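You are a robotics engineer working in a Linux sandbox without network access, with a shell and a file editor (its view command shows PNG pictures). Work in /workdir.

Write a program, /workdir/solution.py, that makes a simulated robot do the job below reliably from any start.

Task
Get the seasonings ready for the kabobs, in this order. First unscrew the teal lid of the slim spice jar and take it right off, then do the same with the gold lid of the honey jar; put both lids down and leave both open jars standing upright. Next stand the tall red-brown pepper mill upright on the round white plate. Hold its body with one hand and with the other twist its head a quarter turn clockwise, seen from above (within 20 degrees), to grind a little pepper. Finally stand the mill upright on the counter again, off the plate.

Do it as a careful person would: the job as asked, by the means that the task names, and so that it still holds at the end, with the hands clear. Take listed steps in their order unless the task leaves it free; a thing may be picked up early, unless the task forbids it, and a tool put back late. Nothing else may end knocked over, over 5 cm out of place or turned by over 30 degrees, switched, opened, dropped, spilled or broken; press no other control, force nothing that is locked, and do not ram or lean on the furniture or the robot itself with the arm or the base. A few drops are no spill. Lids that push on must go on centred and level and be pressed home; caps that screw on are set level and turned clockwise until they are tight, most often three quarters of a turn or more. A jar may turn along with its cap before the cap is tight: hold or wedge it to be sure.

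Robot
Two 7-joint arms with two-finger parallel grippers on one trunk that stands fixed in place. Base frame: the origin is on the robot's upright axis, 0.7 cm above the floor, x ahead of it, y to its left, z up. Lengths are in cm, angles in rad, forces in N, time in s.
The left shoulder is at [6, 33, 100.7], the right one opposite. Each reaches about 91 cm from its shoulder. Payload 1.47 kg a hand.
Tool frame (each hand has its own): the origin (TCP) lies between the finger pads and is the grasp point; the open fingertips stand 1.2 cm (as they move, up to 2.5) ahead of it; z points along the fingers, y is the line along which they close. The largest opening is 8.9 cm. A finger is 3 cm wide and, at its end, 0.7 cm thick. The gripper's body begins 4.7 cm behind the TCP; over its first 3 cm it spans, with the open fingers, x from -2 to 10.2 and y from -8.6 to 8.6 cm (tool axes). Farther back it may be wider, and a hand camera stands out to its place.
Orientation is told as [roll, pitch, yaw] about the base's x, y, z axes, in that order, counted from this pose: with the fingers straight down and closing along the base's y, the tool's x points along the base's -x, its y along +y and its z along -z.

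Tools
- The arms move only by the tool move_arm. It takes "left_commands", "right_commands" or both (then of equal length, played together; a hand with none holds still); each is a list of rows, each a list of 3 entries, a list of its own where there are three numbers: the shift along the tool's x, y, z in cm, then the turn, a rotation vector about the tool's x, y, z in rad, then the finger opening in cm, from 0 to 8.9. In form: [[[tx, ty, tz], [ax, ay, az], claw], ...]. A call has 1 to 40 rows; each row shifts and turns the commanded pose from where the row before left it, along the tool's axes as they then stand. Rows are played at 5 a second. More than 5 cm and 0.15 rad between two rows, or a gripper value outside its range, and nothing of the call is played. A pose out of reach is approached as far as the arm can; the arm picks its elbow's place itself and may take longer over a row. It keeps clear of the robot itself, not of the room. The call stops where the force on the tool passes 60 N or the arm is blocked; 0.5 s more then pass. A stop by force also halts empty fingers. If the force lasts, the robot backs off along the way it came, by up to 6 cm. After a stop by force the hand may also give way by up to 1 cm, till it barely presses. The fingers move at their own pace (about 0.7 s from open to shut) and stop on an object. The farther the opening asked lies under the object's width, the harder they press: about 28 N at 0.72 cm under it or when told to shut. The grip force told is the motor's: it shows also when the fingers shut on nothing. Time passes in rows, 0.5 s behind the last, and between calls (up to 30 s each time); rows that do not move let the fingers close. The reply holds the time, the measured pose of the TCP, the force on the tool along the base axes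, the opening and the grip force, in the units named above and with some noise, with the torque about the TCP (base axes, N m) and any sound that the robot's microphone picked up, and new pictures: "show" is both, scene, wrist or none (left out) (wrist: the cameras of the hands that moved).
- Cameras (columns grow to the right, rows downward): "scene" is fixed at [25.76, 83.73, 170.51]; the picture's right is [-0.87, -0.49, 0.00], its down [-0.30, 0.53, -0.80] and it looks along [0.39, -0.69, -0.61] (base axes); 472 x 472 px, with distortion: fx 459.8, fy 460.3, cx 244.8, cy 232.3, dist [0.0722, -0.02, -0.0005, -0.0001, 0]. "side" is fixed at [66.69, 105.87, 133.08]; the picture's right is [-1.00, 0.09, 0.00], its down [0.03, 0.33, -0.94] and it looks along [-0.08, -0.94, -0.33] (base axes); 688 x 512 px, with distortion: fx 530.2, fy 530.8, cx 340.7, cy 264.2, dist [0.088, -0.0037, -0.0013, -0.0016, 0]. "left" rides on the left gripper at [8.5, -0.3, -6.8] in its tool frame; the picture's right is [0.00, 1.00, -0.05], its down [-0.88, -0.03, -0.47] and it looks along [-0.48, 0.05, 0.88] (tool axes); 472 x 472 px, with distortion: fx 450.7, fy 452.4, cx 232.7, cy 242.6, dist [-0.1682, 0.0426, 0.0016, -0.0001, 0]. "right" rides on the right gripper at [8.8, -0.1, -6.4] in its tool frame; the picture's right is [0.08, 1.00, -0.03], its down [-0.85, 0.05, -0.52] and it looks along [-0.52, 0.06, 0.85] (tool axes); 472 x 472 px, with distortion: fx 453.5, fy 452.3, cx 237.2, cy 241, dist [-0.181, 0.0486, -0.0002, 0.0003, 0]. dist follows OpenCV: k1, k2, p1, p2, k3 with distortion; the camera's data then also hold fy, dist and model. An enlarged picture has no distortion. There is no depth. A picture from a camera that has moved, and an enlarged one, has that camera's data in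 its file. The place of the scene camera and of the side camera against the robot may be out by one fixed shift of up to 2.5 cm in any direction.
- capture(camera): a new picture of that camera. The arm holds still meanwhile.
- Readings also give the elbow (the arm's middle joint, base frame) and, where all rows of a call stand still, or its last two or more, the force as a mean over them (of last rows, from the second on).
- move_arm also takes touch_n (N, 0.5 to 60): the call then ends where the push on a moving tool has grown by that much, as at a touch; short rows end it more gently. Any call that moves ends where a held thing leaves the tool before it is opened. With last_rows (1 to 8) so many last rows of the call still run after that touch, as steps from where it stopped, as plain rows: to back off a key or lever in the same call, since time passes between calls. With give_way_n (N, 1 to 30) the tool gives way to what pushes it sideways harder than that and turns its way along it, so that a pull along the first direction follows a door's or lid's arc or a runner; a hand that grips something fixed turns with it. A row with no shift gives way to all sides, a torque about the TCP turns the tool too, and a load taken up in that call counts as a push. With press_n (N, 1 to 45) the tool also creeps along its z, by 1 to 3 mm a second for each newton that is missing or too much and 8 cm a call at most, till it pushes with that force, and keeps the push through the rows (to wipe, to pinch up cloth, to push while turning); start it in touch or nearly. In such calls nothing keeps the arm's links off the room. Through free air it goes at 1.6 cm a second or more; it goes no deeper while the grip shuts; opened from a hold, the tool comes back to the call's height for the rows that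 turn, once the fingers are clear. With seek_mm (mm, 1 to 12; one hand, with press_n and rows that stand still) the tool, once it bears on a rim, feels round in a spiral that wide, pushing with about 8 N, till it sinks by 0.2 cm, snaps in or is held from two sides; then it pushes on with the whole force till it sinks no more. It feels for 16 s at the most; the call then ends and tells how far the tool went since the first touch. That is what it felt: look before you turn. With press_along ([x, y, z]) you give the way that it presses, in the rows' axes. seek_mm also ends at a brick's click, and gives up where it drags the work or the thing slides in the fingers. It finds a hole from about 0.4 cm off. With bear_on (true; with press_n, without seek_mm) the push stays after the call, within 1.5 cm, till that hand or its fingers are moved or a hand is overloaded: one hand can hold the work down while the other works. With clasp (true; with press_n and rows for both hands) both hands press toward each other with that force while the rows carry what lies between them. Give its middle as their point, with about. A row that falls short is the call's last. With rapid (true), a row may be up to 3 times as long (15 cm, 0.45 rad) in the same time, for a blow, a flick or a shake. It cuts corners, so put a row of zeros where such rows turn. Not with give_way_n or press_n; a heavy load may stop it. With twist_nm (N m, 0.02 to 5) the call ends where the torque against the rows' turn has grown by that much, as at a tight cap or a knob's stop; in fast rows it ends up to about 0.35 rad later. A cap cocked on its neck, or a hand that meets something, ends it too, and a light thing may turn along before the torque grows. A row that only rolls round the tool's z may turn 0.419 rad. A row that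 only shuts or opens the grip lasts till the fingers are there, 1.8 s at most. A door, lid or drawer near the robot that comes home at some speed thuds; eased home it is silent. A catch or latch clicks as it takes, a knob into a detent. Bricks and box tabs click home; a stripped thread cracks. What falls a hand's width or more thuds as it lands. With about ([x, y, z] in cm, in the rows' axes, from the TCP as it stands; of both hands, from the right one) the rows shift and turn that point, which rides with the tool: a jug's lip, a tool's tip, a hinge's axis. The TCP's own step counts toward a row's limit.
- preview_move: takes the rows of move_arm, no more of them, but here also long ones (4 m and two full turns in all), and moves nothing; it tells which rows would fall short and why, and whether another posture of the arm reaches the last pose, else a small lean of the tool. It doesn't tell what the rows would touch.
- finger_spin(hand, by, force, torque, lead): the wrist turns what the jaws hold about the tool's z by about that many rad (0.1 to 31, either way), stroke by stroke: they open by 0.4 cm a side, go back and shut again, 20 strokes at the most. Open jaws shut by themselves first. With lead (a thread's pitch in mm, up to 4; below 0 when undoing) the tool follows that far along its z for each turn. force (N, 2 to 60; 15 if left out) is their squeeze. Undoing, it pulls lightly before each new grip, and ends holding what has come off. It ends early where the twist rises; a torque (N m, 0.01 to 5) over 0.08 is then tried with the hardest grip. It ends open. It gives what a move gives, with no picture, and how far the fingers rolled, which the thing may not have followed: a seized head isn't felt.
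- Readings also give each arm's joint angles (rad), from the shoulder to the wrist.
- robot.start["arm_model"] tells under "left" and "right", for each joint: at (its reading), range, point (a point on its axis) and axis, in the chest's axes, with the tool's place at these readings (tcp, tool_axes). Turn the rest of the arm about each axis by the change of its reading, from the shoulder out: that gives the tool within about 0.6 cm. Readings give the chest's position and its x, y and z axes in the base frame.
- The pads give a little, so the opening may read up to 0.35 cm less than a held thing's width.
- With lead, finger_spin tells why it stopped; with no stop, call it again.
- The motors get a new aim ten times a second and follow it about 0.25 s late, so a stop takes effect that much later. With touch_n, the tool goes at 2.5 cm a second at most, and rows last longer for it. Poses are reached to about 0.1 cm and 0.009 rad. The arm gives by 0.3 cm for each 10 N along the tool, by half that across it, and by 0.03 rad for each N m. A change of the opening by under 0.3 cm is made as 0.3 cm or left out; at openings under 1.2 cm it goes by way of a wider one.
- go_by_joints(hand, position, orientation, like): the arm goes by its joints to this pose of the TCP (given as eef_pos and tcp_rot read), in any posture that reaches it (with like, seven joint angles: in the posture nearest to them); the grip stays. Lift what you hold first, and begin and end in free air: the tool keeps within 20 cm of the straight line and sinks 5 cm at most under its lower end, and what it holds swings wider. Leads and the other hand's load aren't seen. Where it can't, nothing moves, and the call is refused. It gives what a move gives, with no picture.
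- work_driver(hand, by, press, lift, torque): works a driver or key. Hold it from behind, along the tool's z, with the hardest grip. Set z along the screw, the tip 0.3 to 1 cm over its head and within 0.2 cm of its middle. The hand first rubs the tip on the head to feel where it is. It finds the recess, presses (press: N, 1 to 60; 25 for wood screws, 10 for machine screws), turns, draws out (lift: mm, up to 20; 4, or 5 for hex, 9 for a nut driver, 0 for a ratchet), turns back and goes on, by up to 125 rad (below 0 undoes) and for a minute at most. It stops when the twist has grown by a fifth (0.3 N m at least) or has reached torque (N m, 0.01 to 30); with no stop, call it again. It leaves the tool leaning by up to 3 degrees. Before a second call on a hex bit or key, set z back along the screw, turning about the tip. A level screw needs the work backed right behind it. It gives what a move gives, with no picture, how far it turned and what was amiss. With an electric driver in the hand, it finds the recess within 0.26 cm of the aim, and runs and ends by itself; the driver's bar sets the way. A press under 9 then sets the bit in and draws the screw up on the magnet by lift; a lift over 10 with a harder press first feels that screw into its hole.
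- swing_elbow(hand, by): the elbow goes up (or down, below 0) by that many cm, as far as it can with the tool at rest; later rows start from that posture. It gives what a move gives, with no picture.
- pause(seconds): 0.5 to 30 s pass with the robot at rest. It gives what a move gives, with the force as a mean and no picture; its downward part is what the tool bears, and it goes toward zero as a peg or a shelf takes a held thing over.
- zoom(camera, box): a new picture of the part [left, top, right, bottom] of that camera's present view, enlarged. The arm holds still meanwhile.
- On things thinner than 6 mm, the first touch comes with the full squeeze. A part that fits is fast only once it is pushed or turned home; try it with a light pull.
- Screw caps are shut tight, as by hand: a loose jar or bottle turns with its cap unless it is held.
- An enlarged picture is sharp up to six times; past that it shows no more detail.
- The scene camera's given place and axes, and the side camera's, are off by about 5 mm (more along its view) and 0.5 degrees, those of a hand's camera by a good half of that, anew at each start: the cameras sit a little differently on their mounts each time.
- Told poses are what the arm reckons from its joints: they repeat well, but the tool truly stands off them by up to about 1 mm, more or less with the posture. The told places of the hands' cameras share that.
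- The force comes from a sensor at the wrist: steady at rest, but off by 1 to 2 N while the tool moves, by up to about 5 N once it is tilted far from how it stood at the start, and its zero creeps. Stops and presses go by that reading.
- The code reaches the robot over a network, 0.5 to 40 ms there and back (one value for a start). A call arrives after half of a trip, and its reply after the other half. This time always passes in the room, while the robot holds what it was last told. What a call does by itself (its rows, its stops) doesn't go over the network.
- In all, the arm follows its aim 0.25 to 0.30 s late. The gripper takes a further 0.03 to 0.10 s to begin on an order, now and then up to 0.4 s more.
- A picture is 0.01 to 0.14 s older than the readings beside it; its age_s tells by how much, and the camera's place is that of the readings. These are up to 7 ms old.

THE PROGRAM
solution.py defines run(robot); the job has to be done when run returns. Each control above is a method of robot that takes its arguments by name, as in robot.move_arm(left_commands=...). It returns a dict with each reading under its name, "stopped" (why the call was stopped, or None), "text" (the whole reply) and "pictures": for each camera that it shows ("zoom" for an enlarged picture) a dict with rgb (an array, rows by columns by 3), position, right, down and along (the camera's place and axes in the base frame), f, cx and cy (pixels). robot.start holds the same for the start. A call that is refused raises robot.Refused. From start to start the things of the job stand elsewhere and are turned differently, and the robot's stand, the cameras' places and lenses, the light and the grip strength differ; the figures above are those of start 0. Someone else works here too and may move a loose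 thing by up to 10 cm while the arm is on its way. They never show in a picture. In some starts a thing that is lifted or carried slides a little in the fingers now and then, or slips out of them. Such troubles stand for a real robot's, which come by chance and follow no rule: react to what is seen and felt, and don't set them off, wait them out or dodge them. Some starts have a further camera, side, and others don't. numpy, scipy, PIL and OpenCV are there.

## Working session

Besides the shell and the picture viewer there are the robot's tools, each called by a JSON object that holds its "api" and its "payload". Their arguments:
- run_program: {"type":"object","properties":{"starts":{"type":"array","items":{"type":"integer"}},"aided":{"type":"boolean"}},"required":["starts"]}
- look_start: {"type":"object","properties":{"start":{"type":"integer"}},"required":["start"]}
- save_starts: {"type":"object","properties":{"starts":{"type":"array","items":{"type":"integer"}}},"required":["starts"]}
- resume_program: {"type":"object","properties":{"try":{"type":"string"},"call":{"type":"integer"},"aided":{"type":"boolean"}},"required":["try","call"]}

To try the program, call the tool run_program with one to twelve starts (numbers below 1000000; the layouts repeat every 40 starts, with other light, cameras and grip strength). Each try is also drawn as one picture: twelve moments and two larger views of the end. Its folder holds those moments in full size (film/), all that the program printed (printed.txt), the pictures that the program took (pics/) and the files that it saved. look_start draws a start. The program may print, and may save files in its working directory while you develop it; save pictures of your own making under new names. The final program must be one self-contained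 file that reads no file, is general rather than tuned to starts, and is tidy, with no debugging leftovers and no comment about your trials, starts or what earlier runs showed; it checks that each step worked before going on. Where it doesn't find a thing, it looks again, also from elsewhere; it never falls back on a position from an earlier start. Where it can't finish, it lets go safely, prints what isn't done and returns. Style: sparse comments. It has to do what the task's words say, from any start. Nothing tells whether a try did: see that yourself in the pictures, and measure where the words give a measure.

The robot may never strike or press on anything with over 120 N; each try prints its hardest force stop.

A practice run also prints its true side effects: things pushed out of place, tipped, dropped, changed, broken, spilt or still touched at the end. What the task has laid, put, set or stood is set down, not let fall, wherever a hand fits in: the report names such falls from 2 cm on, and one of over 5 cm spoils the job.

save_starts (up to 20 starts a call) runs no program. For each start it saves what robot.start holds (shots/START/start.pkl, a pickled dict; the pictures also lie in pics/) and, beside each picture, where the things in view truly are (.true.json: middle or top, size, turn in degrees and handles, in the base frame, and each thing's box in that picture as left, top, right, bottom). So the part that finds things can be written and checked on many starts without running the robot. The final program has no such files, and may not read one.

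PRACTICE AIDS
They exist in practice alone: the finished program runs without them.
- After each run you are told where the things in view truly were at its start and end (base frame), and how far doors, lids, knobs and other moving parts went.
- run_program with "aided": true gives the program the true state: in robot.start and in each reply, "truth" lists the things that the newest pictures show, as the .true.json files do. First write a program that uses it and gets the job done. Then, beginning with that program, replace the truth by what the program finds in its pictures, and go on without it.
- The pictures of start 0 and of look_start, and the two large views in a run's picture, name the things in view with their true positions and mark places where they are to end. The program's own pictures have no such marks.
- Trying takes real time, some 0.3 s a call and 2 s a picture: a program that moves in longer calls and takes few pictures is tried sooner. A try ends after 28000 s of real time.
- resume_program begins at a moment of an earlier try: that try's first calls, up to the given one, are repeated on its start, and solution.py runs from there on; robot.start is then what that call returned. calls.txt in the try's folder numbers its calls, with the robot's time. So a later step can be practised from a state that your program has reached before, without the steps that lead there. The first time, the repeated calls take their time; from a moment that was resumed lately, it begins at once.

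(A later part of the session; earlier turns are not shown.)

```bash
class Planner:
    """Chooses hands, headings and places from which each step has room."""

    def __init__(self, counter, arms, things, mill, plate):
        self.counter, self.arms, self.things, self.mill, self.plate = counter, arms, things, mill, plate
        depth, along = np.mgrid[4:40:2, -110:110:2].reshape(2, -1, 1)
        spots = (counter.edge + depth) * counter.inward + along * unit(bearing(counter.inward) + 90)
        reach = np.min([length(spots - arm.shoulder[:2]) for arm in arms], 0)
        self.spots = spots[(counter.room_at(spots) > 0) & (reach < 88) & (spots[:, 0] > 0)]
        self.doubts = {}

    def other(self, arm):
        return self.arms[arm is self.arms[0]]

    def besides(self, *skipped):
        return [thing for thing in self.things if thing not in skipped]

    def doubt(self, *choice):
        return self.doubts.get(choice, 0.0)

    def grip_pose(self, arm, grip, skew, xy, floor=0.0):
        heading = arm.outward(xy) + skew
        return make_pose(xy - grip.short * unit(heading), self.counter.z + floor + grip.height, heading, grip.pitch)

    def clearance(self, spheres, thing, xy=None):
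        xy = thing.xy if xy is None else xy
        beside = np.hypot(spheres[..., 0] - xy[..., :1], spheres[..., 1] - xy[..., 1:]) - thing.radius
        above = spheres[..., 2] - self.counter.z - thing.floor - thing.height
        return (np.hypot(beside.clip(0), above.clip(0)) - spheres[..., 3]).min(-1)

    def pose_cost(self, arm, poses, gap, things):
        cost = tightness(arm.slack(poses), 0, 2.5, 3)
        able = np.isfinite(cost)
        spheres = arm.spheres(poses[able], gap)
        height, radii = spheres[..., 2] - self.counter.z, spheres[..., 3]
        over_top = np.hypot((-self.counter.depth(spheres) - 1.5).clip(0), height.clip(0)) - radii
        by_clutter = np.hypot(self.counter.room_at(spheres), (height - CLUTTER_HEIGHT).clip(0)) - radii
        cost[able] += tightness(over_top.min(-1), 0.3, 0.6, 1) + 3 * (ramp(by_clutter, 1, -2) ** 2).sum(-1)
        for thing in things:
            cost[able] += tightness(self.clearance(spheres, thing), 0.6, 3.5, 6)
        return cost

    def way_cost(self, arm, way, gap, things):
        poses = np.concatenate([way, (way[..., 1:, :] + way[..., :-1, :]) / 2], -2)
        cost = np.full(way.shape[:-2], np.inf)
        able = arm.slack(way).min(-1) > 0
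        cost[able] = self.pose_cost(arm, poses[able], gap, things).max(-1)
        return cost

    def body_cost(self, thing, xy, things):
        cost = 4 * ramp(self.counter.depth(xy), 7.5, 3) + 10 * ramp(self.counter.room_at(xy) - thing.radius, 3, -1) ** 2
        for other in things:
            gap = length(xy - other.xy) - other.radius - thing.radius
            now = length(thing.xy - other.xy) - other.radius - thing.radius
            cost = cost + tightness(gap, min(1.2, now - 0.1), 4, 6)
        return cost

    def standing_cost(self, thing, xy, things, keep_free):
        cost = tightness(self.counter.depth(xy), 5.9, 10, 3)
        cost += tightness(self.counter.room_at(xy) - thing.radius, 2, 5, 4)
        for other in things:
            cost += tightness(length(xy - other.xy) - other.radius - thing.radius, 2.2, 10, 4)
        return cost + self.hindrance(thing, xy, keep_free)

    def hindrance(self, thing, xy, keep_free):
        return 2.5 * MOVE_COST * ramp(self.clearance(keep_free, thing, xy), 4, 1)

    def body_sweep(self, thing, path):
        return np.column_stack([at_height(path, self.counter.z + 1), np.full(len(path), thing.radius)])

    def carry(self, thing, goals, goal_cost, ignored=()):
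        """The best way to take a thing low over the counter, round the others, to one of the goals."""
        over_plate = thing is self.mill and (thing.floor > 0 or len(goals) == 1)
        things = self.besides(thing, *ignored, *[self.plate] * over_plate)
        goals, goal_cost = goals[np.isfinite(goal_cost)], goal_cost[np.isfinite(goal_cost)]
        if not len(goals):
            return Plan()
        nodes = np.vstack([thing.xy, self.spots, goals])
        a, b = cKDTree(nodes).query_pairs(3.2, output_type="ndarray").T
        body_cost = self.body_cost(thing, nodes, things)
        best = Plan()
        for grip, skew, arm in product(thing.grips, SKEWS, self.arms):
            poses = self.grip_pose(arm, grip, skew, nodes, thing.floor)
            fixed = MOVE_COST + grip.cost + 0.04 * abs(skew) + self.doubt(thing, arm, grip, skew)
            fixed += self.way_cost(arm, way_in(poses[:1]), grip.opening, things)[0]
            if fixed + goal_cost.min() >= best.cost:
                continue
            toll = 0.12 + 0.08 * (body_cost + self.pose_cost(arm, poses + change(z=CARRY_LIFT), grip.width, things))
            weights = (length(nodes[a] - nodes[b]) + 0.01) * (toll[a] + toll[b]) / 2
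            ok = np.isfinite(weights)
            graph = csr_matrix((weights[ok], (a[ok], b[ok])), (len(nodes),) * 2)
            travel, previous = dijkstra(graph, directed=False, indices=0, return_predecessors=True)
            leaving = self.way_cost(arm, way_in(poses[-len(goals):]), grip.opening, things)
            total = fixed + travel[-len(goals):] + leaving + goal_cost
            if total.min() < best.cost:
                route = [len(nodes) - len(goals) + total.argmin()]
                while route[0]:
                    route.insert(0, previous[route[0]])
                path = nodes[route]
                path[1:-1] = (path[:-2] + path[1:-1] + path[2:]) / 3
                sweep = gather(arm.spheres(poses[route], grip.width), self.body_sweep(thing, path),
                               arm.spheres(way_in(poses[[0, route[-1]]]), grip.opening))
                best = Plan(total.min(), "carry", (thing, arm, grip, skew, path), sweep)
        return best

    def put_aside(self, thing, keep_free, ignored=()):
        cost = self.standing_cost(thing, self.spots, self.besides(thing, *ignored), keep_free)
        cost[self.clearance(keep_free, thing, self.spots) < 2.5] = np.inf
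        return self.carry(thing, self.spots, cost, ignored)

    def lid_way(self, arm, jar, xy, holder_heading):
        """Down to the lid and through one stroke, with the hand's camera turned away from the holder."""
        z = self.counter.z + LID_SEAT + 0.1 + fingertip(2 * jar.lid.radius)
        first, last = holder_heading - STROKE / 2, holder_heading + STROKE / 2
        way = way_down(make_pose(xy, z, first, 90), np.clip(arm.outward(xy), first, last))
        return np.concatenate([way, way[..., -1:, :] + [change(heading=STROKE / 2), change(heading=STROKE)]], -2)

    def opening(self, jar, keep_free, ignored=()):
        """Opens the jar where it stands, or first takes it to where both hands get at it."""
        things, grip = self.besides(jar, *ignored), jar.hold_grip
        spots = np.vstack([jar.xy, self.spots])
        lid_room = self.standing_cost(jar.lid, self.spots, things, keep_free)
        near = cKDTree(self.spots)
        choices, costs = list(product(self.arms, SKEWS)), []
        for holder, skew in choices:
            turner, hold = self.other(holder), self.grip_pose(holder, grip, skew, spots)
            cost = self.way_cost(holder, way_in(hold), grip.opening, things)
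            cost += self.way_cost(turner, self.lid_way(turner, jar, spots, hold[:, 3]), WIDE_OPEN, things)
            down = make_pose(self.spots, self.counter.z + 6, turner.outward(self.spots), 90)
            lid_cost = np.where(turner.slack(down) > 0, lid_room, np.inf).clip(0, MOVE_COST)
            beside = spots[:, None] + 11 * unit(hold[:, 3:4] + np.arange(-90, 91, 30))
            cost += 0.5 * lid_cost[near.query(beside)[1]].min(1)
            costs.append(cost + 0.04 * abs(skew) + self.doubt(jar, holder, grip, skew))
        work, picks = np.min(costs, 0), np.argmin(costs, 0)

        def sweep(k):
            holder, skew = choices[picks[k]]
            turner, hold = self.other(holder), self.grip_pose(holder, grip, skew, spots[k])
            return gather(holder.spheres(way_in(hold), grip.opening),
                          turner.spheres(self.lid_way(turner, jar, spots[k], hold[3]), WIDE_OPEN))

        holder, skew = choices[picks[0]]
        here = Plan(work[0] + self.hindrance(jar, spots[:1], keep_free)[0], "unscrew", (jar, holder, grip, skew), sweep(0))
        moved = self.carry(jar, self.spots, work[1:] + self.standing_cost(jar, self.spots, things, keep_free), ignored)
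        if here.cost <= moved.cost:
            return here
        moved.sweep = gather(moved.sweep, sweep(length(spots - moved.details[-1][-1]).argmin()))
        return moved

    def lid_route(self, arm, holder, jar, keep_free):
        """The poses that take a lid from over its jar to just over a free place."""
        width, things, start = 2 * jar.lid.radius, self.besides(jar), arm.pose
        cost = self.standing_cost(jar.lid, self.spots, things, keep_free)
        distance = length(self.spots - jar.xy)
        cost += 0.2 * distance + tightness(distance - jar.radius - jar.lid.radius, 2.5, 6, 3)
        spots, cost = self.spots[np.argsort(cost)[:250]], np.sort(cost)[:250]
        other_hand = holder.spheres(holder.pose, holder.read("finger_gap"))
        aside = spots - start[:2]
        aside *= (1 - 0.8 * (1 - 10 / length(aside)).clip(0))[:, None]
        routes = []
        for heading in start[3] + np.arange(-120, 31, 30):
            turned = np.clip(heading, start[3] - STROKE, start[3])
            over = make_pose(start[:2] + aside, start[2] - 1, turned, 90)
            over[:, 4] -= 2.5 * (1 - arm.slack(over)).clip(0, 10)
            down = make_pose(spots, self.counter.z + fingertip(width) + 1.6, heading, 90)
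            route = np.stack([np.broadcast_to(make_pose(start[:2], start[2], turned, 90), over.shape), over, down], 1)
            poses = np.concatenate([np.linspace(route[:, k], route[:, k + 1], 5, axis=1)[:, 1:] for k in (0, 1)], 1)
            total = cost + self.pose_cost(arm, poses, width + 1.5, things).max(1) + 0.01 * abs(heading - start[3])
            for k in np.argsort(total)[:40]:
                spheres = arm.spheres(poses[k], width + 1.5)
                apart = length(spheres[1:, :, None, :3] - other_hand[:, :3]) - spheres[1:, :, 3:] - other_hand[:, 3]
                least = min(apart.min(), self.clearance(spheres[3:], jar).min())
                routes.append((total[k] + tightness(least, 0.7, 2.5, 5), route[k]))
        cost, route = min(routes, key=lambda entry: entry[0])
        return route if np.isfinite(cost) else None

    def head_way(self, arm, xy, pitch, skew):
        """Down to the mill's head and through the quarter turn, clockwise from above."""
        heading = arm.outward(xy) + skew
        start = make_pose(xy, self.counter.z + PLATE_FLOOR + HEAD_HEIGHT + 0.6, heading + QUARTER_TURN / 2, pitch)
        way = way_down(start, heading)
        return np.concatenate([way, way[..., -1:, :] - np.outer([0.5, 1], change(heading=QUARTER_TURN))], -2)

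    def grinding_cost(self, xy, things):
        """For each place of the mill: the cost of grinding there, and the hands' best choices."""
        grip, costs, picks = self.mill.hold_grip, [], []
        turns = list(product((90, 75, 62), (0, -25, 25)))
        for holder in self.arms:
            turner = self.other(holder)
            hold = np.array([self.way_cost(holder, way_in(self.grip_pose(holder, grip, skew, xy, PLATE_FLOOR)),
                                           grip.opening, things)
                             + 0.04 * abs(skew) + self.doubt(self.mill, holder, grip, skew) for skew in SKEWS])
            turn = np.array([self.way_cost(turner, self.head_way(turner, xy, pitch, skew), WIDE_OPEN, things)
                             + 0.04 * (90 - pitch + abs(skew)) for pitch, skew in turns])
            stretch = tightness(87.5 - length(xy - holder.shoulder[:2]), 0, 5, 8)
            costs.append(hold.min(0) + turn.min(0) + stretch)
            picks.append([(holder, grip, SKEWS[h], turns[t]) for h, t in zip(hold.argmin(0), turn.argmin(0))])
        return np.min(costs, 0), [picks[arm][k] for k, arm in enumerate(np.argmin(costs, 0))]

    def slide(self, goals, goal_cost, ignored=()):
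        """The best straight drag of the plate, under two fingertips, to one of the goals."""
        plate, things = self.plate, self.besides(self.plate, *ignored)
        paths = np.linspace(np.broadcast_to(plate.xy, goals.shape), goals, 9, axis=1)
        room = self.counter.room_at(paths)
        cost = goal_cost + MOVE_COST + 0.25 * length(goals - plate.xy)
        cost = cost + 3 * (np.minimum(room[:, [0, -1]].min(1), plate.radius + 1) - room.min(1)).clip(0)
        for thing in things:
            gaps = length(paths - thing.xy) - thing.radius - plate.radius
            cost = cost + tightness(gaps[:, 1:].min(1), min(0.8, gaps[0, 0] - 0.1), 3.5, 6)
        plans = []
        for arm, grip, skew in product(self.arms, plate.carry_grips, SKEWS[:5]):
            poses = make_pose(paths, self.counter.z + grip.height, arm.outward(paths[:, 4:5]) + skew, grip.pitch)
            total = cost + self.way_cost(arm, poses[:, ::4], grip.width, things) + 0.04 * abs(skew) + grip.cost
            total += self.way_cost(arm, way_in(poses[:, [0, -1]]), grip.width, things).max(1)
            k = total.argmin()
            plans.append(Plan(total[k] + self.doubt(plate, arm, grip, skew), "slide", (plate, arm, grip, skew, goals[k]),
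                              gather(self.body_sweep(plate, paths[k]), arm.spheres(poses[k], grip.width))))
        return cheapest(plans)

    def grinding(self, ignored=()):
        """Grinds where the plate lies, or first slides the plate to where both hands get at it."""
        plate, mill = self.plate, self.mill
        fits = (self.counter.depth(self.spots) > plate.radius - 0.5) & \
            (self.counter.room_at(self.spots) > plate.radius + 1.5)
        spots = np.vstack([plate.xy, self.spots[fits]]) if mill.floor == 0 else mill.xy[None]
        costs, picks = self.grinding_cost(spots, self.besides(mill, plate, *ignored))

        def sweep(k):
            holder, grip, skew, _ = picks[k]
            hold = self.grip_pose(holder, grip, skew, spots[k], PLATE_FLOOR)
            return gather(holder.spheres(way_in(hold), grip.opening), self.body_sweep(plate, spots[k:k + 1]))

        here = Plan(costs[0], "grind", (mill, *picks[0]), sweep(0))
        if mill.floor > 0:
            return here
        slid = self.slide(spots, costs + MOVE_COST / 2, ignored)
        if here.cost <= slid.cost:
            return here
        slid.sweep = gather(slid.sweep, sweep(length(spots - slid.details[-1]).argmin()))
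        return slid

    def with_room(self, make_plan, subject, keep_free):
        """The plan itself or, where other things are in its way, one that sets one of them aside."""
        loose = self.besides(subject, self.plate)
        direct, ideal = make_plan(()), make_plan(loose)
        if direct.cost <= ideal.cost + 1.5 * MOVE_COST:
            return direct
        options = [direct]
        for thing in loose:
            for plan, extra in ((make_plan([thing]), 0), (ideal, 2 * MOVE_COST)):
                worthwhile = plan.cost + extra + MOVE_COST < cheapest(options).cost
                if worthwhile and self.clearance(plan.sweep, thing) < 2.5:
                    aside = self.put_aside(thing, gather(plan.sweep, keep_free))
                    aside.cost += plan.cost + extra
                    options.append(aside)
        return cheapest(options)


E
cat > src/e_job.py <<'E'
# ---------------------------------------------------------------- the job

NOTHING = np.zeros((0, 4))


class Moved(Setback):
    """A thing is no longer where it was."""


def make_jar(name, radius, shape, colour, lid_radius, lid_height):
    width = 2 * lid_radius
    lid = Thing(f"lid of the {name}", lid_radius, lid_height,
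                Shape(colour, [(0, lid_radius), (lid_height - 0.05, lid_radius)]),
                (Grip(fingertip(width) + 0.7, 80, width, 0.3), Grip(fingertip(width) + 1.0, 62, width, 0.3, 2)))
    return Thing(name, radius, LID_SEAT + lid_height, shape, (Grip(4.6, 25, 2 * radius, 0.5),),
                 Grip(5.2, 12, 2 * radius, 0.5), lid)


class Job:
    def __init__(self, robot):
        readings = dict(robot.start)
        self.arms = [Arm(robot, readings, "left"), Arm(robot, readings, "right")]
        self.counter = Counter()
        self.spice = make_jar("spice jar", 2.15, None, "teal", 1.95, 1.8)
        self.honey = make_jar("honey jar", 3.5, None, "gold", 2.95, 1.4)
        self.mill = Thing("pepper mill", 2.9, 24.3, Shape("red", MILL_PROFILE),
                          (Grip(11.5, 14, 3.9, 0.3), Grip(16.3, 25, 4.4, 0.3, 3)), Grip(7, 14, 4.6, 0.4))
        self.plate = Thing("plate", 9.6, 2.0, Shape("white", [(1.9, 9.6)], 0.05),
                           (Grip(3.3, 60, 5.0), Grip(3.3, 48, 5.0, cost=2)))
        self.things = [self.spice, self.honey, self.mill, self.plate]
        self.planner = None
        self.plate_home = None
        self.ground = 0.0
        self.close_looks = {"left": 0, "right": 0}

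    # Getting about

    def hover(self, arm, pose):
        """The pose above this one at which the whole arm passes over the tallest thing."""
        spheres = arm.spheres(pose, WIDE_OPEN)
        rise = self.counter.z + self.mill.height + 3.5 - (spheres[:, 2] - spheres[:, 3]).min()
        pose = pose + change(z=max(rise, 0))
        while length(arm.wrists(pose)) > 63:
            pose = pose - change(*unit(bearing(arm.wrists(pose))))
        return pose

    def travel(self, arm, goal, opening=WIDE_OPEN, settle=0):
        leaving, arm.way_out = list(arm.way_out), []
        start = self.hover(arm, leaving[-1] if leaving else arm.pose)
        if leaving or start[2] > arm.pose[2] + 1:
            arm.move(*leaving, start, speed=20)
        arm.opening = opening
        arm.move(*arm.arc(start, self.hover(arm, goal)), goal, settle=settle)

    def home(self, arm):
        heading = 30 * np.sign(arm.shoulder[1])
        return make_pose(arm.shoulder[:2] + 43 * unit(heading), self.counter.z + 36, heading, 52)

    def park(self, arm):
        home = self.home(arm)
        if length(arm.pose - home) > 3:
            self.travel(arm, home)
        if abs(arm.read("joint angles")[[2, 4, 6]]).max() > 1.5:
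            arm.swing_to(home)

    def make_way_for(self, arm):
        for other in self.arms:
            if other is not arm:
                self.park(other)

    def let_go(self):
        """Sets down whatever is carried, and takes both hands away, the higher one first."""
        for arm in sorted(self.arms, key=lambda arm: -arm.pose[2]):
            try:
                if arm.load and arm.read("finger_gap") > 1:
                    self.set_down(arm)
            except Setback as trouble:
                print(f"While setting down: {trouble}")
            try:
                if arm.load:
                    arm.load.xy, arm.load = arm.pose[:2], None
                    arm.way_out = way_in(arm.pose)[1::-1]
                if arm.opening == 0:
                    arm.jaws(arm.read("finger_gap") + 3)
                self.park(arm)
            except Setback as trouble:
                print(f"While backing off: {trouble}")

    # Looking

    def overlook_pose(self, arm, xy):
        distance = length(xy - arm.shoulder[:2])
        reach, heading = np.clip(distance, 36, 65), arm.outward(xy)
        pose = make_pose(arm.shoulder[:2] + reach * unit(heading), self.counter.z + 47, heading,
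                         bearing(np.array([distance - reach, 47])) - 31)
        pose[:3] -= tool_axes(pose) @ arm.camera
        return pose

    def nearest_arm(self, xy):
        return min(self.arms, key=lambda arm: length(xy - arm.shoulder[:2]))

    def overlook(self, xy, arm=None):
        arm = arm or self.nearest_arm(xy)
        pose = self.overlook_pose(arm, xy)
        for other in self.arms:
            if other is not arm and (other.way_out is not None and len(other.way_out)
                                     or (other.pose[1] - pose[1]) * np.sign(other.shoulder[1]) < 30):
                self.park(other)
        self.travel(arm, pose, settle=2)
        view = arm.photograph()
        view.remount(self.counter.mounts[arm.name])
        return view

    def survey(self, offset):
        counter = self.counter
        looked = []

        def look_at(points):
            for xy in points:
                if all(length(xy - earlier) > 9 for earlier in looked):
                    counter.register(self.overlook(xy), keep=True)
                    looked.append(xy)
            counter.adjust()
            counter.trace()

        look_at(np.array([[64, 24], [64, 8], [64, -8], [64, -24], [64, -40]]) - [offset, offset])
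        strip = (counter.edge + 14 - offset) * counter.inward + \
            np.outer(np.arange(-88, 89, 16) + offset, unit(bearing(counter.inward) + 90))
        strip = [xy for xy in strip if length(xy - self.nearest_arm(xy).shoulder[:2]) < 80 and abs(xy[1]) < 80 and xy[0] > 12]
        look_at(sorted(strip, key=lambda xy: (xy[1] > 0, abs(xy[1]))))
        for view in counter.views:
            view.balance(counter.colour_in(view))
        for thing in self.things:
            if thing.xy is None and not self.locate(thing, counter.views[-len(looked):]):
                raise Setback(f"the {thing.name} was not found")
        counter.chart(self.things)
        self.planner = Planner(counter, self.arms, self.things, self.mill, self.plate)

    def locate(self, thing, views, within=np.inf):
        shape, height = thing.mark
        if shape is None:
            return True
        places = self.counter.xy[::4, ::4].reshape(-1, 2)
        depth = self.counter.depth(places)
        places = places[(depth > 0) & (depth < 45)]
        if thing.xy is not None:
            places = np.vstack([thing.xy, places[length(places - thing.xy) < within]])
        found = shape.find(views, at_height(places, self.counter.z + height))
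        if found is None:
            return False
        thing.xy = found[0][:2]
        if thing is self.plate:
            thing.radius = found[1] * shape.radii[0]
        return True

    def look_again(self, thing, arm=None):
        """Finds a thing from above: over its last place first, then to both sides of that."""
        along = unit(bearing(self.counter.inward) + 90)
        for shift in (0, 13, -13, 28, -28):
            xy = thing.xy + shift * along
            view = self.overlook(xy, None if shift else arm)
            view.balance(self.counter.colour_in(view))
            if self.locate(thing, [view], 18 + abs(shift)):
                return
        raise Setback(f"the {thing.name} was not found")

    def look_closely(self, arm):
        view = arm.photograph()
        view.remount(self.counter.mounts[arm.name])
        if self.close_looks[arm.name] < 4:
            self.close_looks[arm.name] += 1
            self.counter.register(view, keep=False)
            self.counter.adjust()
            view.remount(self.counter.mounts[arm.name])
        view.balance(self.counter.colour_in(view))
        return view

    def confirm(self, arm, thing):
        before = thing.xy
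        if not self.locate(thing, [self.look_closely(arm)], 13) or length(thing.xy - before) > 1.5:
            raise Moved(f"the {thing.name} is not where it was")

    # Handling

    def shut_on(self, arm, width, name):
        gap = arm.jaws(0)
        if abs(gap - width) > 0.65:
            raise Setback(f"the fingers closed to {gap:.1f} cm, which is not the {name}")

    def take(self, thing, arm, grip, skew):
        def way():
            return way_in(self.planner.grip_pose(arm, grip, skew, thing.xy, thing.floor))

        self.make_way_for(arm)
        self.travel(arm, way()[0], grip.opening, settle=2)
        self.confirm(arm, thing)
        arm.way_out = way()[:1]
        arm.move(way()[1], speed=15, settle=2)
        arm.expect(way()[1])
        self.confirm(arm, thing)
        arm.way_out = way()[1::-1]
        arm.move(*way()[1:], speed=9)
        arm.expect(way()[2])
        self.shut_on(arm, grip.width, thing.name)

    def set_down(self, arm):
        thing = arm.load
        if not arm.lower(arm.pose[2] - self.counter.z - 1.5):
            raise Setback(f"nothing was felt under the {thing.name}")
        pose = arm.pose
        arm.way_out = way_in(pose)[1::-1] if pose[4] < 85 else [pose + change(z=3)]
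        arm.jaws(arm.read("finger_gap") + (3 if pose[4] < 85 else 1.5))
        arm.load, thing.xy = None, pose[:2]

    def carry(self, thing, arm, grip, skew, path):
        self.take(thing, arm, grip, skew)
        path = np.vstack([thing.xy, path[1:]])
        lift = np.full(len(path), CARRY_LIFT)
        if thing is self.mill:
            lift += self.plate.height * ramp(length(path - self.plate.xy) - self.plate.radius - thing.radius, 4.5, 2)
        poses = self.planner.grip_pose(arm, grip, skew, path, lift)
        arm.load = thing
        arm.move(poses[0], speed=5)
        arm.move(*poses[1:], speed=14.5)
        arm.expect(poses[-1])
        if abs(arm.read("finger_gap") - grip.width) > 0.8:
            raise Setback(f"the {thing.name} slipped in the fingers")
        self.set_down(arm)
        thing.xy = path[-1]

    def slide(self, plate, arm, grip, skew, goal):
        before = plate.xy
        self.make_way_for(arm)
        self.look_again(plate, arm)
        if length(plate.xy - before) > 2:
            raise Moved("the plate is not where it was")
        heading = arm.outward((plate.xy + goal) / 2) + skew
        press = make_pose(plate.xy, self.counter.z + grip.height, heading, grip.pitch)
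        self.travel(arm, press + change(z=9), grip.width, settle=2)
        self.confirm(arm, plate)
        arm.move(press + change(z=1.5), speed=12)
        if not arm.lower(3) or abs(arm.pose[2] - press[2]) > 0.8:
            raise Moved("the plate's floor was not felt")
        if self.plate_home is None:
            self.plate_home = plate.xy
        pose = arm.pose
        drag = arm.rows([pose + change(*(1.1 * (goal - plate.xy)))], tool_axes(pose), 5, 38)
        arm.play(arm.still(4) + drag, press_n=15, press_along=(-tool_axes(pose)[2]).tolist())
        arm.nudge(change(z=3), speed=10)
        plate.xy = goal
        self.look_again(plate, arm)

    def centre_on_load(self, arm, rest):
        """Gives way along the closing line, so that the two hands do not pull against each other."""
        across = arm.tool[:2, 1]
        push = (arm.read("wrist_force") - rest)[:2] @ across
        return change(*(across * np.clip(0.04 * push, -0.4, 0.4))) if abs(push) > 2 else change()

    def unscrew(self, jar, holder, grip, skew):
        lid, turner = jar.lid, self.planner.other(holder)
        width = 2 * lid.radius
        self.take(jar, holder, grip, skew)
        self.confirm(holder, jar)
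        way = self.planner.lid_way(turner, jar, jar.xy, holder.pose[3])
        self.travel(turner, way[0], width + 1.8)
        turner.way_out = way[1::-1]
        turner.move(way[1], speed=12)
        turner.expect(way[1])
        if turner.nudge(way[2] - turner.pose, speed=2.5, touch_n=6):
            raise Setback(f"the fingers met something over the {jar.name}")
        for _ in range(16):
            rest = turner.read("wrist_force")
            self.shut_on(turner, width, lid.name)
            turner.nudge(self.centre_on_load(turner, rest) + change(z=0.05, heading=STROKE))
            turner.nudge(change(z=0.7), speed=2)
            if turner.read("wrist_force")[2] > rest[2] - 2.2:
                break
            turner.nudge(change(z=-0.7))
            turner.jaws(width + 1.4)
            turner.play([[[0, 0, 0], [0, 0, np.radians(STROKE) / 4], turner.opening]] * 4)
        else:
            raise Setback(f"the {lid.name} does not come off")
        if turner.nudge(change(z=1.7), speed=2.5, touch_n=6):
            raise Setback(f"the {lid.name} still catches")
        route = self.planner.lid_route(turner, holder, jar, self.grinding_room())
        if route is None:
            holder.jaws(grip.opening)
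            holder.move(*holder.way_out)
            holder.way_out = []
            self.park(holder)
            route = self.planner.lid_route(turner, holder, jar, self.grinding_room())
        if route is None:
            turner.lower(3)
            raise Setback(f"there is no room for the {lid.name}")
        jar.lid, lid.xy, turner.load = None, route[-1][:2], lid
        self.things.append(lid)
        turner.move(*route, speed=14)
        if abs(turner.read("finger_gap") - width) > 0.65:
            raise Setback(f"the {lid.name} slipped out of the fingers")
        self.set_down(turner)
        turner.way_out = [*turner.way_out, route[1]]
        self.park(turner)
        if holder.opening == 0:
            holder.jaws(grip.opening)

    def grind(self, mill, holder, grip, skew, turn):
        turner = self.planner.other(holder)
        self.take(mill, holder, grip, skew)
        way = self.planner.head_way(turner, mill.xy, *turn)
        self.travel(turner, way[0], 7.6)
        turner.way_out = way[1::-1]
        turner.move(*way[1:3], speed=8)
        turner.expect(way[2])
        rest = turner.read("wrist_force")
        self.shut_on(turner, 5.6, "mill's head")
        start = turner.pose[3] - holder.pose[3]
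        try:
            turner.nudge(self.centre_on_load(turner, rest) - change(heading=QUARTER_TURN - self.ground), turn_speed=30)
        finally:
            self.ground += start - (turner.pose[3] - holder.pose[3])
            turner.way_out = way_down(turner.pose, way[0][3])[1::-1]
        turner.jaws(7.6)
        self.park(turner)
        holder.jaws(grip.opening)

    # The order of work

    def grinding_room(self):
        plan = self.planner.grinding(self.planner.besides(self.plate))
        return plan.sweep if np.isfinite(plan.cost) else NOTHING

    def next_plan(self):
        """What is still to do, and the plan that brings it on."""
        planner, mill, plate = self.planner, self.mill, self.plate
        mill.floor = PLATE_FLOOR if length(mill.xy - plate.xy) < plate.radius else 0.0
        for jar in (self.spice, self.honey):
            if jar.lid:
                room = self.grinding_room()
                return planner.with_room(lambda ignored: planner.opening(jar, room, ignored), jar, room)
        if self.ground < QUARTER_TURN - 8:
            plan = planner.with_room(planner.grinding, mill if mill.floor else None, NOTHING)
            if plan.step == "grind" and np.isfinite(plan.cost) and length(mill.xy - plate.xy) > 2.2:
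                return planner.with_room(lambda ignored: planner.carry(mill, plate.xy[None], np.zeros(1), ignored),
                                         mill, plan.sweep)
            return plan
        home = plate.xy if self.plate_home is None else self.plate_home
        room = planner.body_sweep(plate, np.linspace(plate.xy, home, 9))
        if length(mill.xy - plate.xy) < plate.radius + mill.radius + 0.5:
            return planner.with_room(lambda ignored: planner.put_aside(mill, room, ignored), mill, room)
        if length(plate.xy - home) > 2:
            return planner.with_room(lambda ignored: planner.slide(home[None], np.zeros(1), ignored), None, room)
        return None

    def undone(self):
        left = [f"the {jar.name} is not open" for jar in (self.spice, self.honey) if jar.lid]
        if self.ground < QUARTER_TURN - 8:
            left.append("the pepper is not ground")
        if self.mill.floor:
            left.append("the mill is still on the plate")
        if self.plate_home is not None and length(self.plate.xy - self.plate_home) > 4:
            left.append("the plate is not back in its place")
        return left

    def begin(self):
        for arm in sorted(self.arms, key=lambda arm: -arm.pose[1] * arm.shoulder[1]):
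            arm.swing_to(self.home(arm) + change(z=3))
        self.survey(0)

    def work(self):
        self.begin()
        setbacks = 0
        for _ in range(40):
            plan = self.next_plan()
            if plan is None:
                break
            if not np.isfinite(plan.cost) or setbacks > 10:
                print("No way was found to go on.")
                break
            try:
                getattr(self, plan.step)(*plan.details)
            except Setback as trouble:
                print(f"Setback: {trouble}")
                setbacks += 1
                if not isinstance(trouble, Moved):
                    self.planner.doubts[plan.details[:4]] = self.planner.doubt(*plan.details[:4]) + 4
                self.let_go()
                self.look_again(plan.details[0])


def run(robot):
    job = Job(robot)
    try:
        job.work()
    except Setback as trouble:
        print(f"Cannot go on: {trouble}")
    job.let_go()
    undone = job.undone()
    print("Not done: " + "; ".join(undone) if undone else "Done.")
E
cat > dev/t_plan.py <<'E'
import sys,pickle,glob,time,json,types
from types import SimpleNamespace as NS
src=''.join(open(f).read() for f in sorted(glob.glob('src/[a-e]_*.py')))
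exec(src)
def layout(s):
    T={}
    for f in glob.glob(f'shots/{s%40}/pics/*.true.json'):
        for t in json.load(open(f))['things']: T[t['name']]=t
    return T
def setup(s):
    T=layout(s); J=Job(NS(start=pickle.load(open(f'shots/{s%40}/start.pkl','rb')))); K=J.counter; c=T['long counter']
    K.z=c['top'][2]; K.inward=unit(c['yaw']); K.edge=K.inward@c['top'][:2]-35.15; u=unit(c['yaw']+90)
    d=K.depth(K.xy); a=(K.xy-c['top'][:2])@u
    K.bare=(d>0)&(d<27)&(abs(a)<66)&(np.hypot(d-39,a+9.2)>13)&~((a<-47)&(d>22))
    for t,n in zip(J.things,('spice jar','honey jar','pepper mill','side plate')): t.xy=np.array(T[n]['centre'][:2])
    J.plate.radius=T['side plate']['size'][0]/2
    if s>=40:
        rng=np.random.default_rng(s)
        for t in J.things:
            for _ in range(200):
                xy=t.xy+rng.uniform(0,10)*unit(rng.uniform(0,360))
                if min(t.radius+1,7)<K.depth(xy)<26-t.radius and abs((xy-c['top'][:2])@u)<58 and all(length(xy-o.xy)>o.radius+t.radius+1.5 for o in J.things if o is not t): t.xy=xy; break
    K.chart(J.things); J.planner=Planner(K,J.arms,J.things,J.mill,J.plate); return J
def put(arm,pose,gap):
    arm.readings[arm.name+'_eef_pos']=pose[:3]; arm.readings[arm.name+'_tcp_rot']=Rotation.from_matrix(tool_axes(pose)@FINGERS_DOWN).as_euler('xyz'); arm.readings[arm.name+'_finger_gap']=gap
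def sim(s):
    J=setup(s); P=J.planner; log=[]; t0=time.time(); f=lambda xy:'%d,%d'%tuple(np.round(xy))
    for i in range(18):
        p=J.next_plan()
        if p is None: break
        if not np.isfinite(p.cost): log.append('FAIL:'+p.step); break
        t,arm,g,sk=p.details[:4]; nm={'spice jar':'S','honey jar':'H','pepper mill':'M','plate':'P'}.get(t.name,'LID'); A=arm.name[0]
        if nm in'SH' and not t.lid: nm+='OPEN'
        if p.step=='carry': t.xy=p.details[4][-1]; log.append(f'{nm}>{f(t.xy)}({A}{g.pitch}/{sk})')
        elif p.step=='slide':
            if J.plate_home is None: J.plate_home=t.xy
            t.xy=p.details[4]; log.append(f'P>{f(t.xy)}')
        elif p.step=='grind': J.ground=90; log.append(f'G({A}{sk},{p.details[4][0]},c{p.cost:.0f})')
        else:
            tu=P.other(arm); h=P.grip_pose(arm,g,sk,t.xy); put(arm,h,g.width); put(tu,P.lid_way(tu,t,t.xy,h[3])[-1]+change(z=2.5),2*t.lid.radius)
            r=P.lid_route(tu,arm,t,J.grinding_room()); x=''
            if r is None: put(arm,J.home(arm),8.9); r=P.lid_route(tu,arm,t,J.grinding_room()); x='AWAY'
            if r is None: log.append('FAIL:lid'); break
            t.lid.xy=r[-1][:2]; J.things.append(t.lid); t.lid=None; log.append(f'U{nm}({A}{sk},c{p.cost:.0f}){x}{f(r[-1][:2])}')
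    else: log.append('FAIL:loop')
    return f'{s} {time.time()-t0:.0f}s n{len(log)} '+' '.join(log)
if __name__=='__main__':
    from multiprocessing import Pool
    with Pool(2) as p:
        for r in p.imap(sim,eval(sys.argv[1])): print(r,flush=True)
E
export OMP_NUM_THREADS=1 OPENBLAS_NUM_THREADS=1; python3 dev/t_see.py | grep dz | tr '\n' ' '; echo; python3 dev/t_plan.py "range(40)"
```

```text
40 dz -0.12 yaw -1.2 edge 0.48 1.3s |  41 dz 0.04 yaw 0.2 edge 0.46 0.9s |  42 dz -0.55 yaw -0.6 edge 1.02 1.0s |  43 dz -0.18 yaw 1.2 edge -0.29 0.9s |  45 dz 0.05 yaw 1.4 edge -0.11 0.9s |  46 dz 0.04 yaw 0.0 edge -0.11 1.0s |  49 dz -0.04 yaw 0.4 edge 0.72 0.8s |  52 dz -0.04 yaw 0.2 edge 0.05 1.1s |  62 dz -0.13 yaw -0.4 edge 0.53 0.7s |  65 dz 0.06 yaw 0.2 edge 0.29 0.9s |  74 dz -0.16 yaw 0.6 edge 0.79 0.9s |  78 dz 0.52 yaw -1.0 edge 0.29 0.8s |  
0 5s n9 S>62,6(r25/0) US(r-15,c1)68,12 H>62,-12(r25/0) UH(l0,c0)68,-22 P>62,28 M>62,28(r25/0) G(r0,75,c1) M>74,16(l14/-15) P>66,45
1 6s n10 S>61,-8(l68/0) US(l30,c5)67,-3 H>61,8(l25/-15) UH(r-30,c1)71,17 P>59,30 HOPEN>58,0(l25/0) M>59,30(r25/0) G(r0,90,c0) M>56,60(l14/-15) P>58,42
2 7s n9 S>59,0(l25/0) US(r0,c1)62,10 M>64,-29(r14/0) UH(l30,c12)67,-3 P>64,25 M>64,25(l25/0) G(r0,75,c1) M>74,47(l14/0) P>65,32
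3 8s n11 S>64,-11(l50/0) US(l0,c0)64,-20 UH(r-15,c31)65,1 HOPEN>76,9(l25/0) P>67,23 SOPEN>64,-43(r25/-15) LID>60,-14(l62/0) M>67,23(r14/0) G(r0,62,c1) M>65,-1(l14/0) P>65,49
4 5s n9 S>59,-12(l25/0) US(l0,c0)67,-14 H>61,4(l25/0) UH(r-15,c1)68,12 P>62,28 M>62,28(l25/0) G(r0,75,c1) M>71,-2(l25/0) P>67,45
5 8s n9 M>63,-6(r14/0) S>59,13(r25/0) US(r0,c1)66,20 M>72,-25(r14/0) H>61,-5(r25/30) UH(l0,c0)61,-17 M>59,36(r25/0) G(r0,90,c6) M>55,57(l14/15)
6 4s n4 S>57,10(r25/0) US(r0,c0)64,17 H>60,-4(l68/0) FAIL:lid
7 5s n9 S>61,-19(l25/0) US(l0,c0)67,-27 H>61,5(l25/0) UH(r-15,c1)67,14 P>60,29 M>60,29(r25/0) G(r0,90,c0) M>58,61(l14/-15) P>61,43
8 7s n10 S>59,0(l25/0) US(r-15,c3)63,10 M>70,-38(r14/-15) H>64,-16(r25/30) UH(l30,c1)68,-26 P>64,26 M>64,26(r25/0) G(r0,75,c1) M>73,5(l14/0) P>64,42
9 3s n4 S>59,-35(r50/0) US(l0,c0)56,-45 UH(l15,c3)49,-32 FAIL:
10 7s n9 S>57,9(l25/-15) US(r0,c0)64,2 SOPEN>58,-7(r25/0) UH(r-30,c10)70,26 P>57,35 M>57,35(r25/0) G(r0,90,c2) M>57,13(r14/0) P>57,53
11 4s n6 S>61,6(r50/0) US(r-30,c1)65,14 UH(l0,c0)68,-14 M>59,31(r25/-15) G(r0,90,c0) M>63,52(l14/-15)
12 5s n9 S>59,-34(l25/15) US(l0,c0)64,-43 H>63,-9(l25/0) UH(l0,c1)60,-20 P>67,23 M>67,23(r25/0) G(r0,62,c1) M>69,45(l14/0) P>70,27
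13 4s n6 S>61,3(r25/0) US(r-15,c2)68,10 UH(l15,c7)68,-8 M>61,26(r25/0) G(r0,90,c0) M>69,46(l14/15)
14 5s n9 S>65,-15(l50/0) US(l15,c1)65,-25 H>62,3(l25/0) UH(r-15,c2)70,12 P>63,27 M>63,27(r25/0) G(r0,75,c1) M>73,54(l14/15) P>59,48
15 5s n8 S>62,5(l25/0) US(r-15,c1)68,12 UH(l0,c0)58,-25 P>63,27 M>63,27(r25/0) G(r0,75,c1) M>76,50(l14/15) P>63,41
16 5s n9 S>64,10(l25/0) US(r-15,c1)69,16 H>63,-32(r68/30) UH(l15,c1)63,-46 P>61,30 M>61,30(l14/15) G(r0,90,c1) M>62,-4(r14/0) P>64,58
17 3s n3 US(r-15,c8)69,14 H>63,-9(r25/0) FAIL:lid
18 6s n9 S>65,-22(r25/0) US(l15,c1)65,-32 H>60,4(l25/0) UH(r15,c1)68,12 P>61,28 M>61,28(l25/0) G(r0,90,c1) M>71,-8(l25/0) P>65,56
19 5s n7 S>58,1(r25/15) US(r0,c0)66,5 H>62,-31(r25/0) UH(l15,c1)65,-43 M>61,24(r25/0) G(r0,75,c1) M>61,45(l14/-15)
20 6s n9 S>63,-16(r25/0) US(l15,c1)68,-22 H>61,-2(l25/0) UH(l15,c3)71,-12 P>64,26 M>64,26(r25/0) G(r0,75,c1) M>73,7(l14/0) P>69,42
21 5s n9 S>63,-13(l50/0) US(l30,c2)69,-8 H>60,3(l25/0) UH(r0,c0)66,13 P>61,29 M>61,29(l25/0) G(r0,90,c1) M>72,6(l14/-15) P>58,53
22 4s n5 S>58,-36(r50/-15) US(l0,c0)66,-33 UH(l0,c1)51,-44 P>69,-16 FAIL:
23 7s n10 M>66,-33(r14/0) S>63,-15(r50/0) US(l0,c0)71,-19 H>61,3(l25/0) UH(r-15,c1)69,11 P>63,27 M>63,27(r25/0) G(r0,75,c1) M>62,57(l14/0) P>67,40
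24 7s n9 S>59,-4(r25/0) US(l0,c1)64,-11 UH(r-30,c2)69,19 P>58,32 SOPEN>65,-39(r25/0) M>58,32(r14/0) G(r0,90,c0) M>55,58(l14/-15) P>57,42
25 9s n12 S>61,-4(l25/0) US(l15,c1)62,6 SOPEN>73,-11(l25/0) H>61,-6(l25/0) UH(l0,c5)74,-25 P>65,26 LID>72,5(l62/0) HOPEN>71,-3(l25/0) M>65,26(l14/0) G(r0,75,c1) M>69,73(l14/0) P>69,56
26 4s n8 S>60,4(l25/0) US(r-15,c1)65,12 UH(l30,c1)67,-22 P>63,28 M>63,28(r25/0) G(r0,75,c1) M>73,11(l14/0) P>67,44
27 4s n6 S>63,8(l25/0) US(r-15,c3)69,14 UH(l15,c4)61,-18 M>65,31(l25/0) G(r0,75,c8) M>65,52(l14/0)
28 5s n5 H>67,-7(l25/15) S>63,7(l25/0) US(r-15,c3)64,15 H>63,-7(r25/-15) FAIL:lid
29 5s n8 S>60,-7(l50/0) US(l30,c2)68,-6 UH(r0,c14)67,16 P>59,31 M>59,31(r25/0) G(r0,90,c1) M>57,59(l14/15) P>63,44
30 5s n7 S>62,11(l25/0) US(r-30,c2)68,17 H>60,-5(r25/0) UH(l0,c1)57,-15 M>62,34(l25/0) G(r0,75,c9) M>71,53(l14/15)
31 5s n9 S>61,-18(l25/15) US(l15,c1)68,-20 H>61,-6(l25/0) UH(l30,c2)61,6 P>64,26 M>64,26(r25/0) G(r0,75,c1) M>65,54(l14/0) P>67,36
32 5s n8 US(r0,c11)67,10 H>65,-12(r25/0) UH(l15,c1)70,-22 P>64,26 M>64,26(r25/0) G(r0,75,c1) M>73,-1(l25/0) P>63,52
33 4s n4 S>59,9(r25/-15) US(r0,c1)67,18 H>60,-3(r25/-15) FAIL:lid
34 5s n8 US(r-30,c10)70,20 H>67,-20(r25/30) UH(l30,c1)68,-32 P>59,31 M>59,31(r14/0) G(r0,90,c0) M>62,-3(r14/0) P>60,55
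35 4s n8 S>61,-20(l50/0) US(l0,c0)67,-28 UH(r-15,c2)67,12 P>63,28 M>63,28(l25/0) G(r0,75,c1) M>71,58(l14/0) P>64,43
36 6s n9 S>61,-5(l25/0) US(l0,c0)64,-14 H>65,14(l25/0) UH(r-30,c2)66,4 P>58,31 M>58,31(r25/0) G(r0,90,c0) M>55,61(l14/15) P>60,44
37 6s n9 S>63,-23(r50/-15) US(l15,c1)66,-32 H>63,9(r25/-30) UH(r-15,c1)70,18 P>59,31 M>59,31(r14/0) G(r0,90,c0) M>62,-7(r14/0) P>61,57
38 4s n4 H>45,-41(l25/0) US(l0,c2)56,-43 UH(l0,c0)40,-53 FAIL:
39 4s n9 S>63,7(l25/-15) US(r-15,c1)68,14 H>64,-13(r25/0) UH(l0,c0)64,-27 P>62,29 M>62,29(r25/0) G(r0,75,c1) M>70,56(l14/15) P>63,41
```

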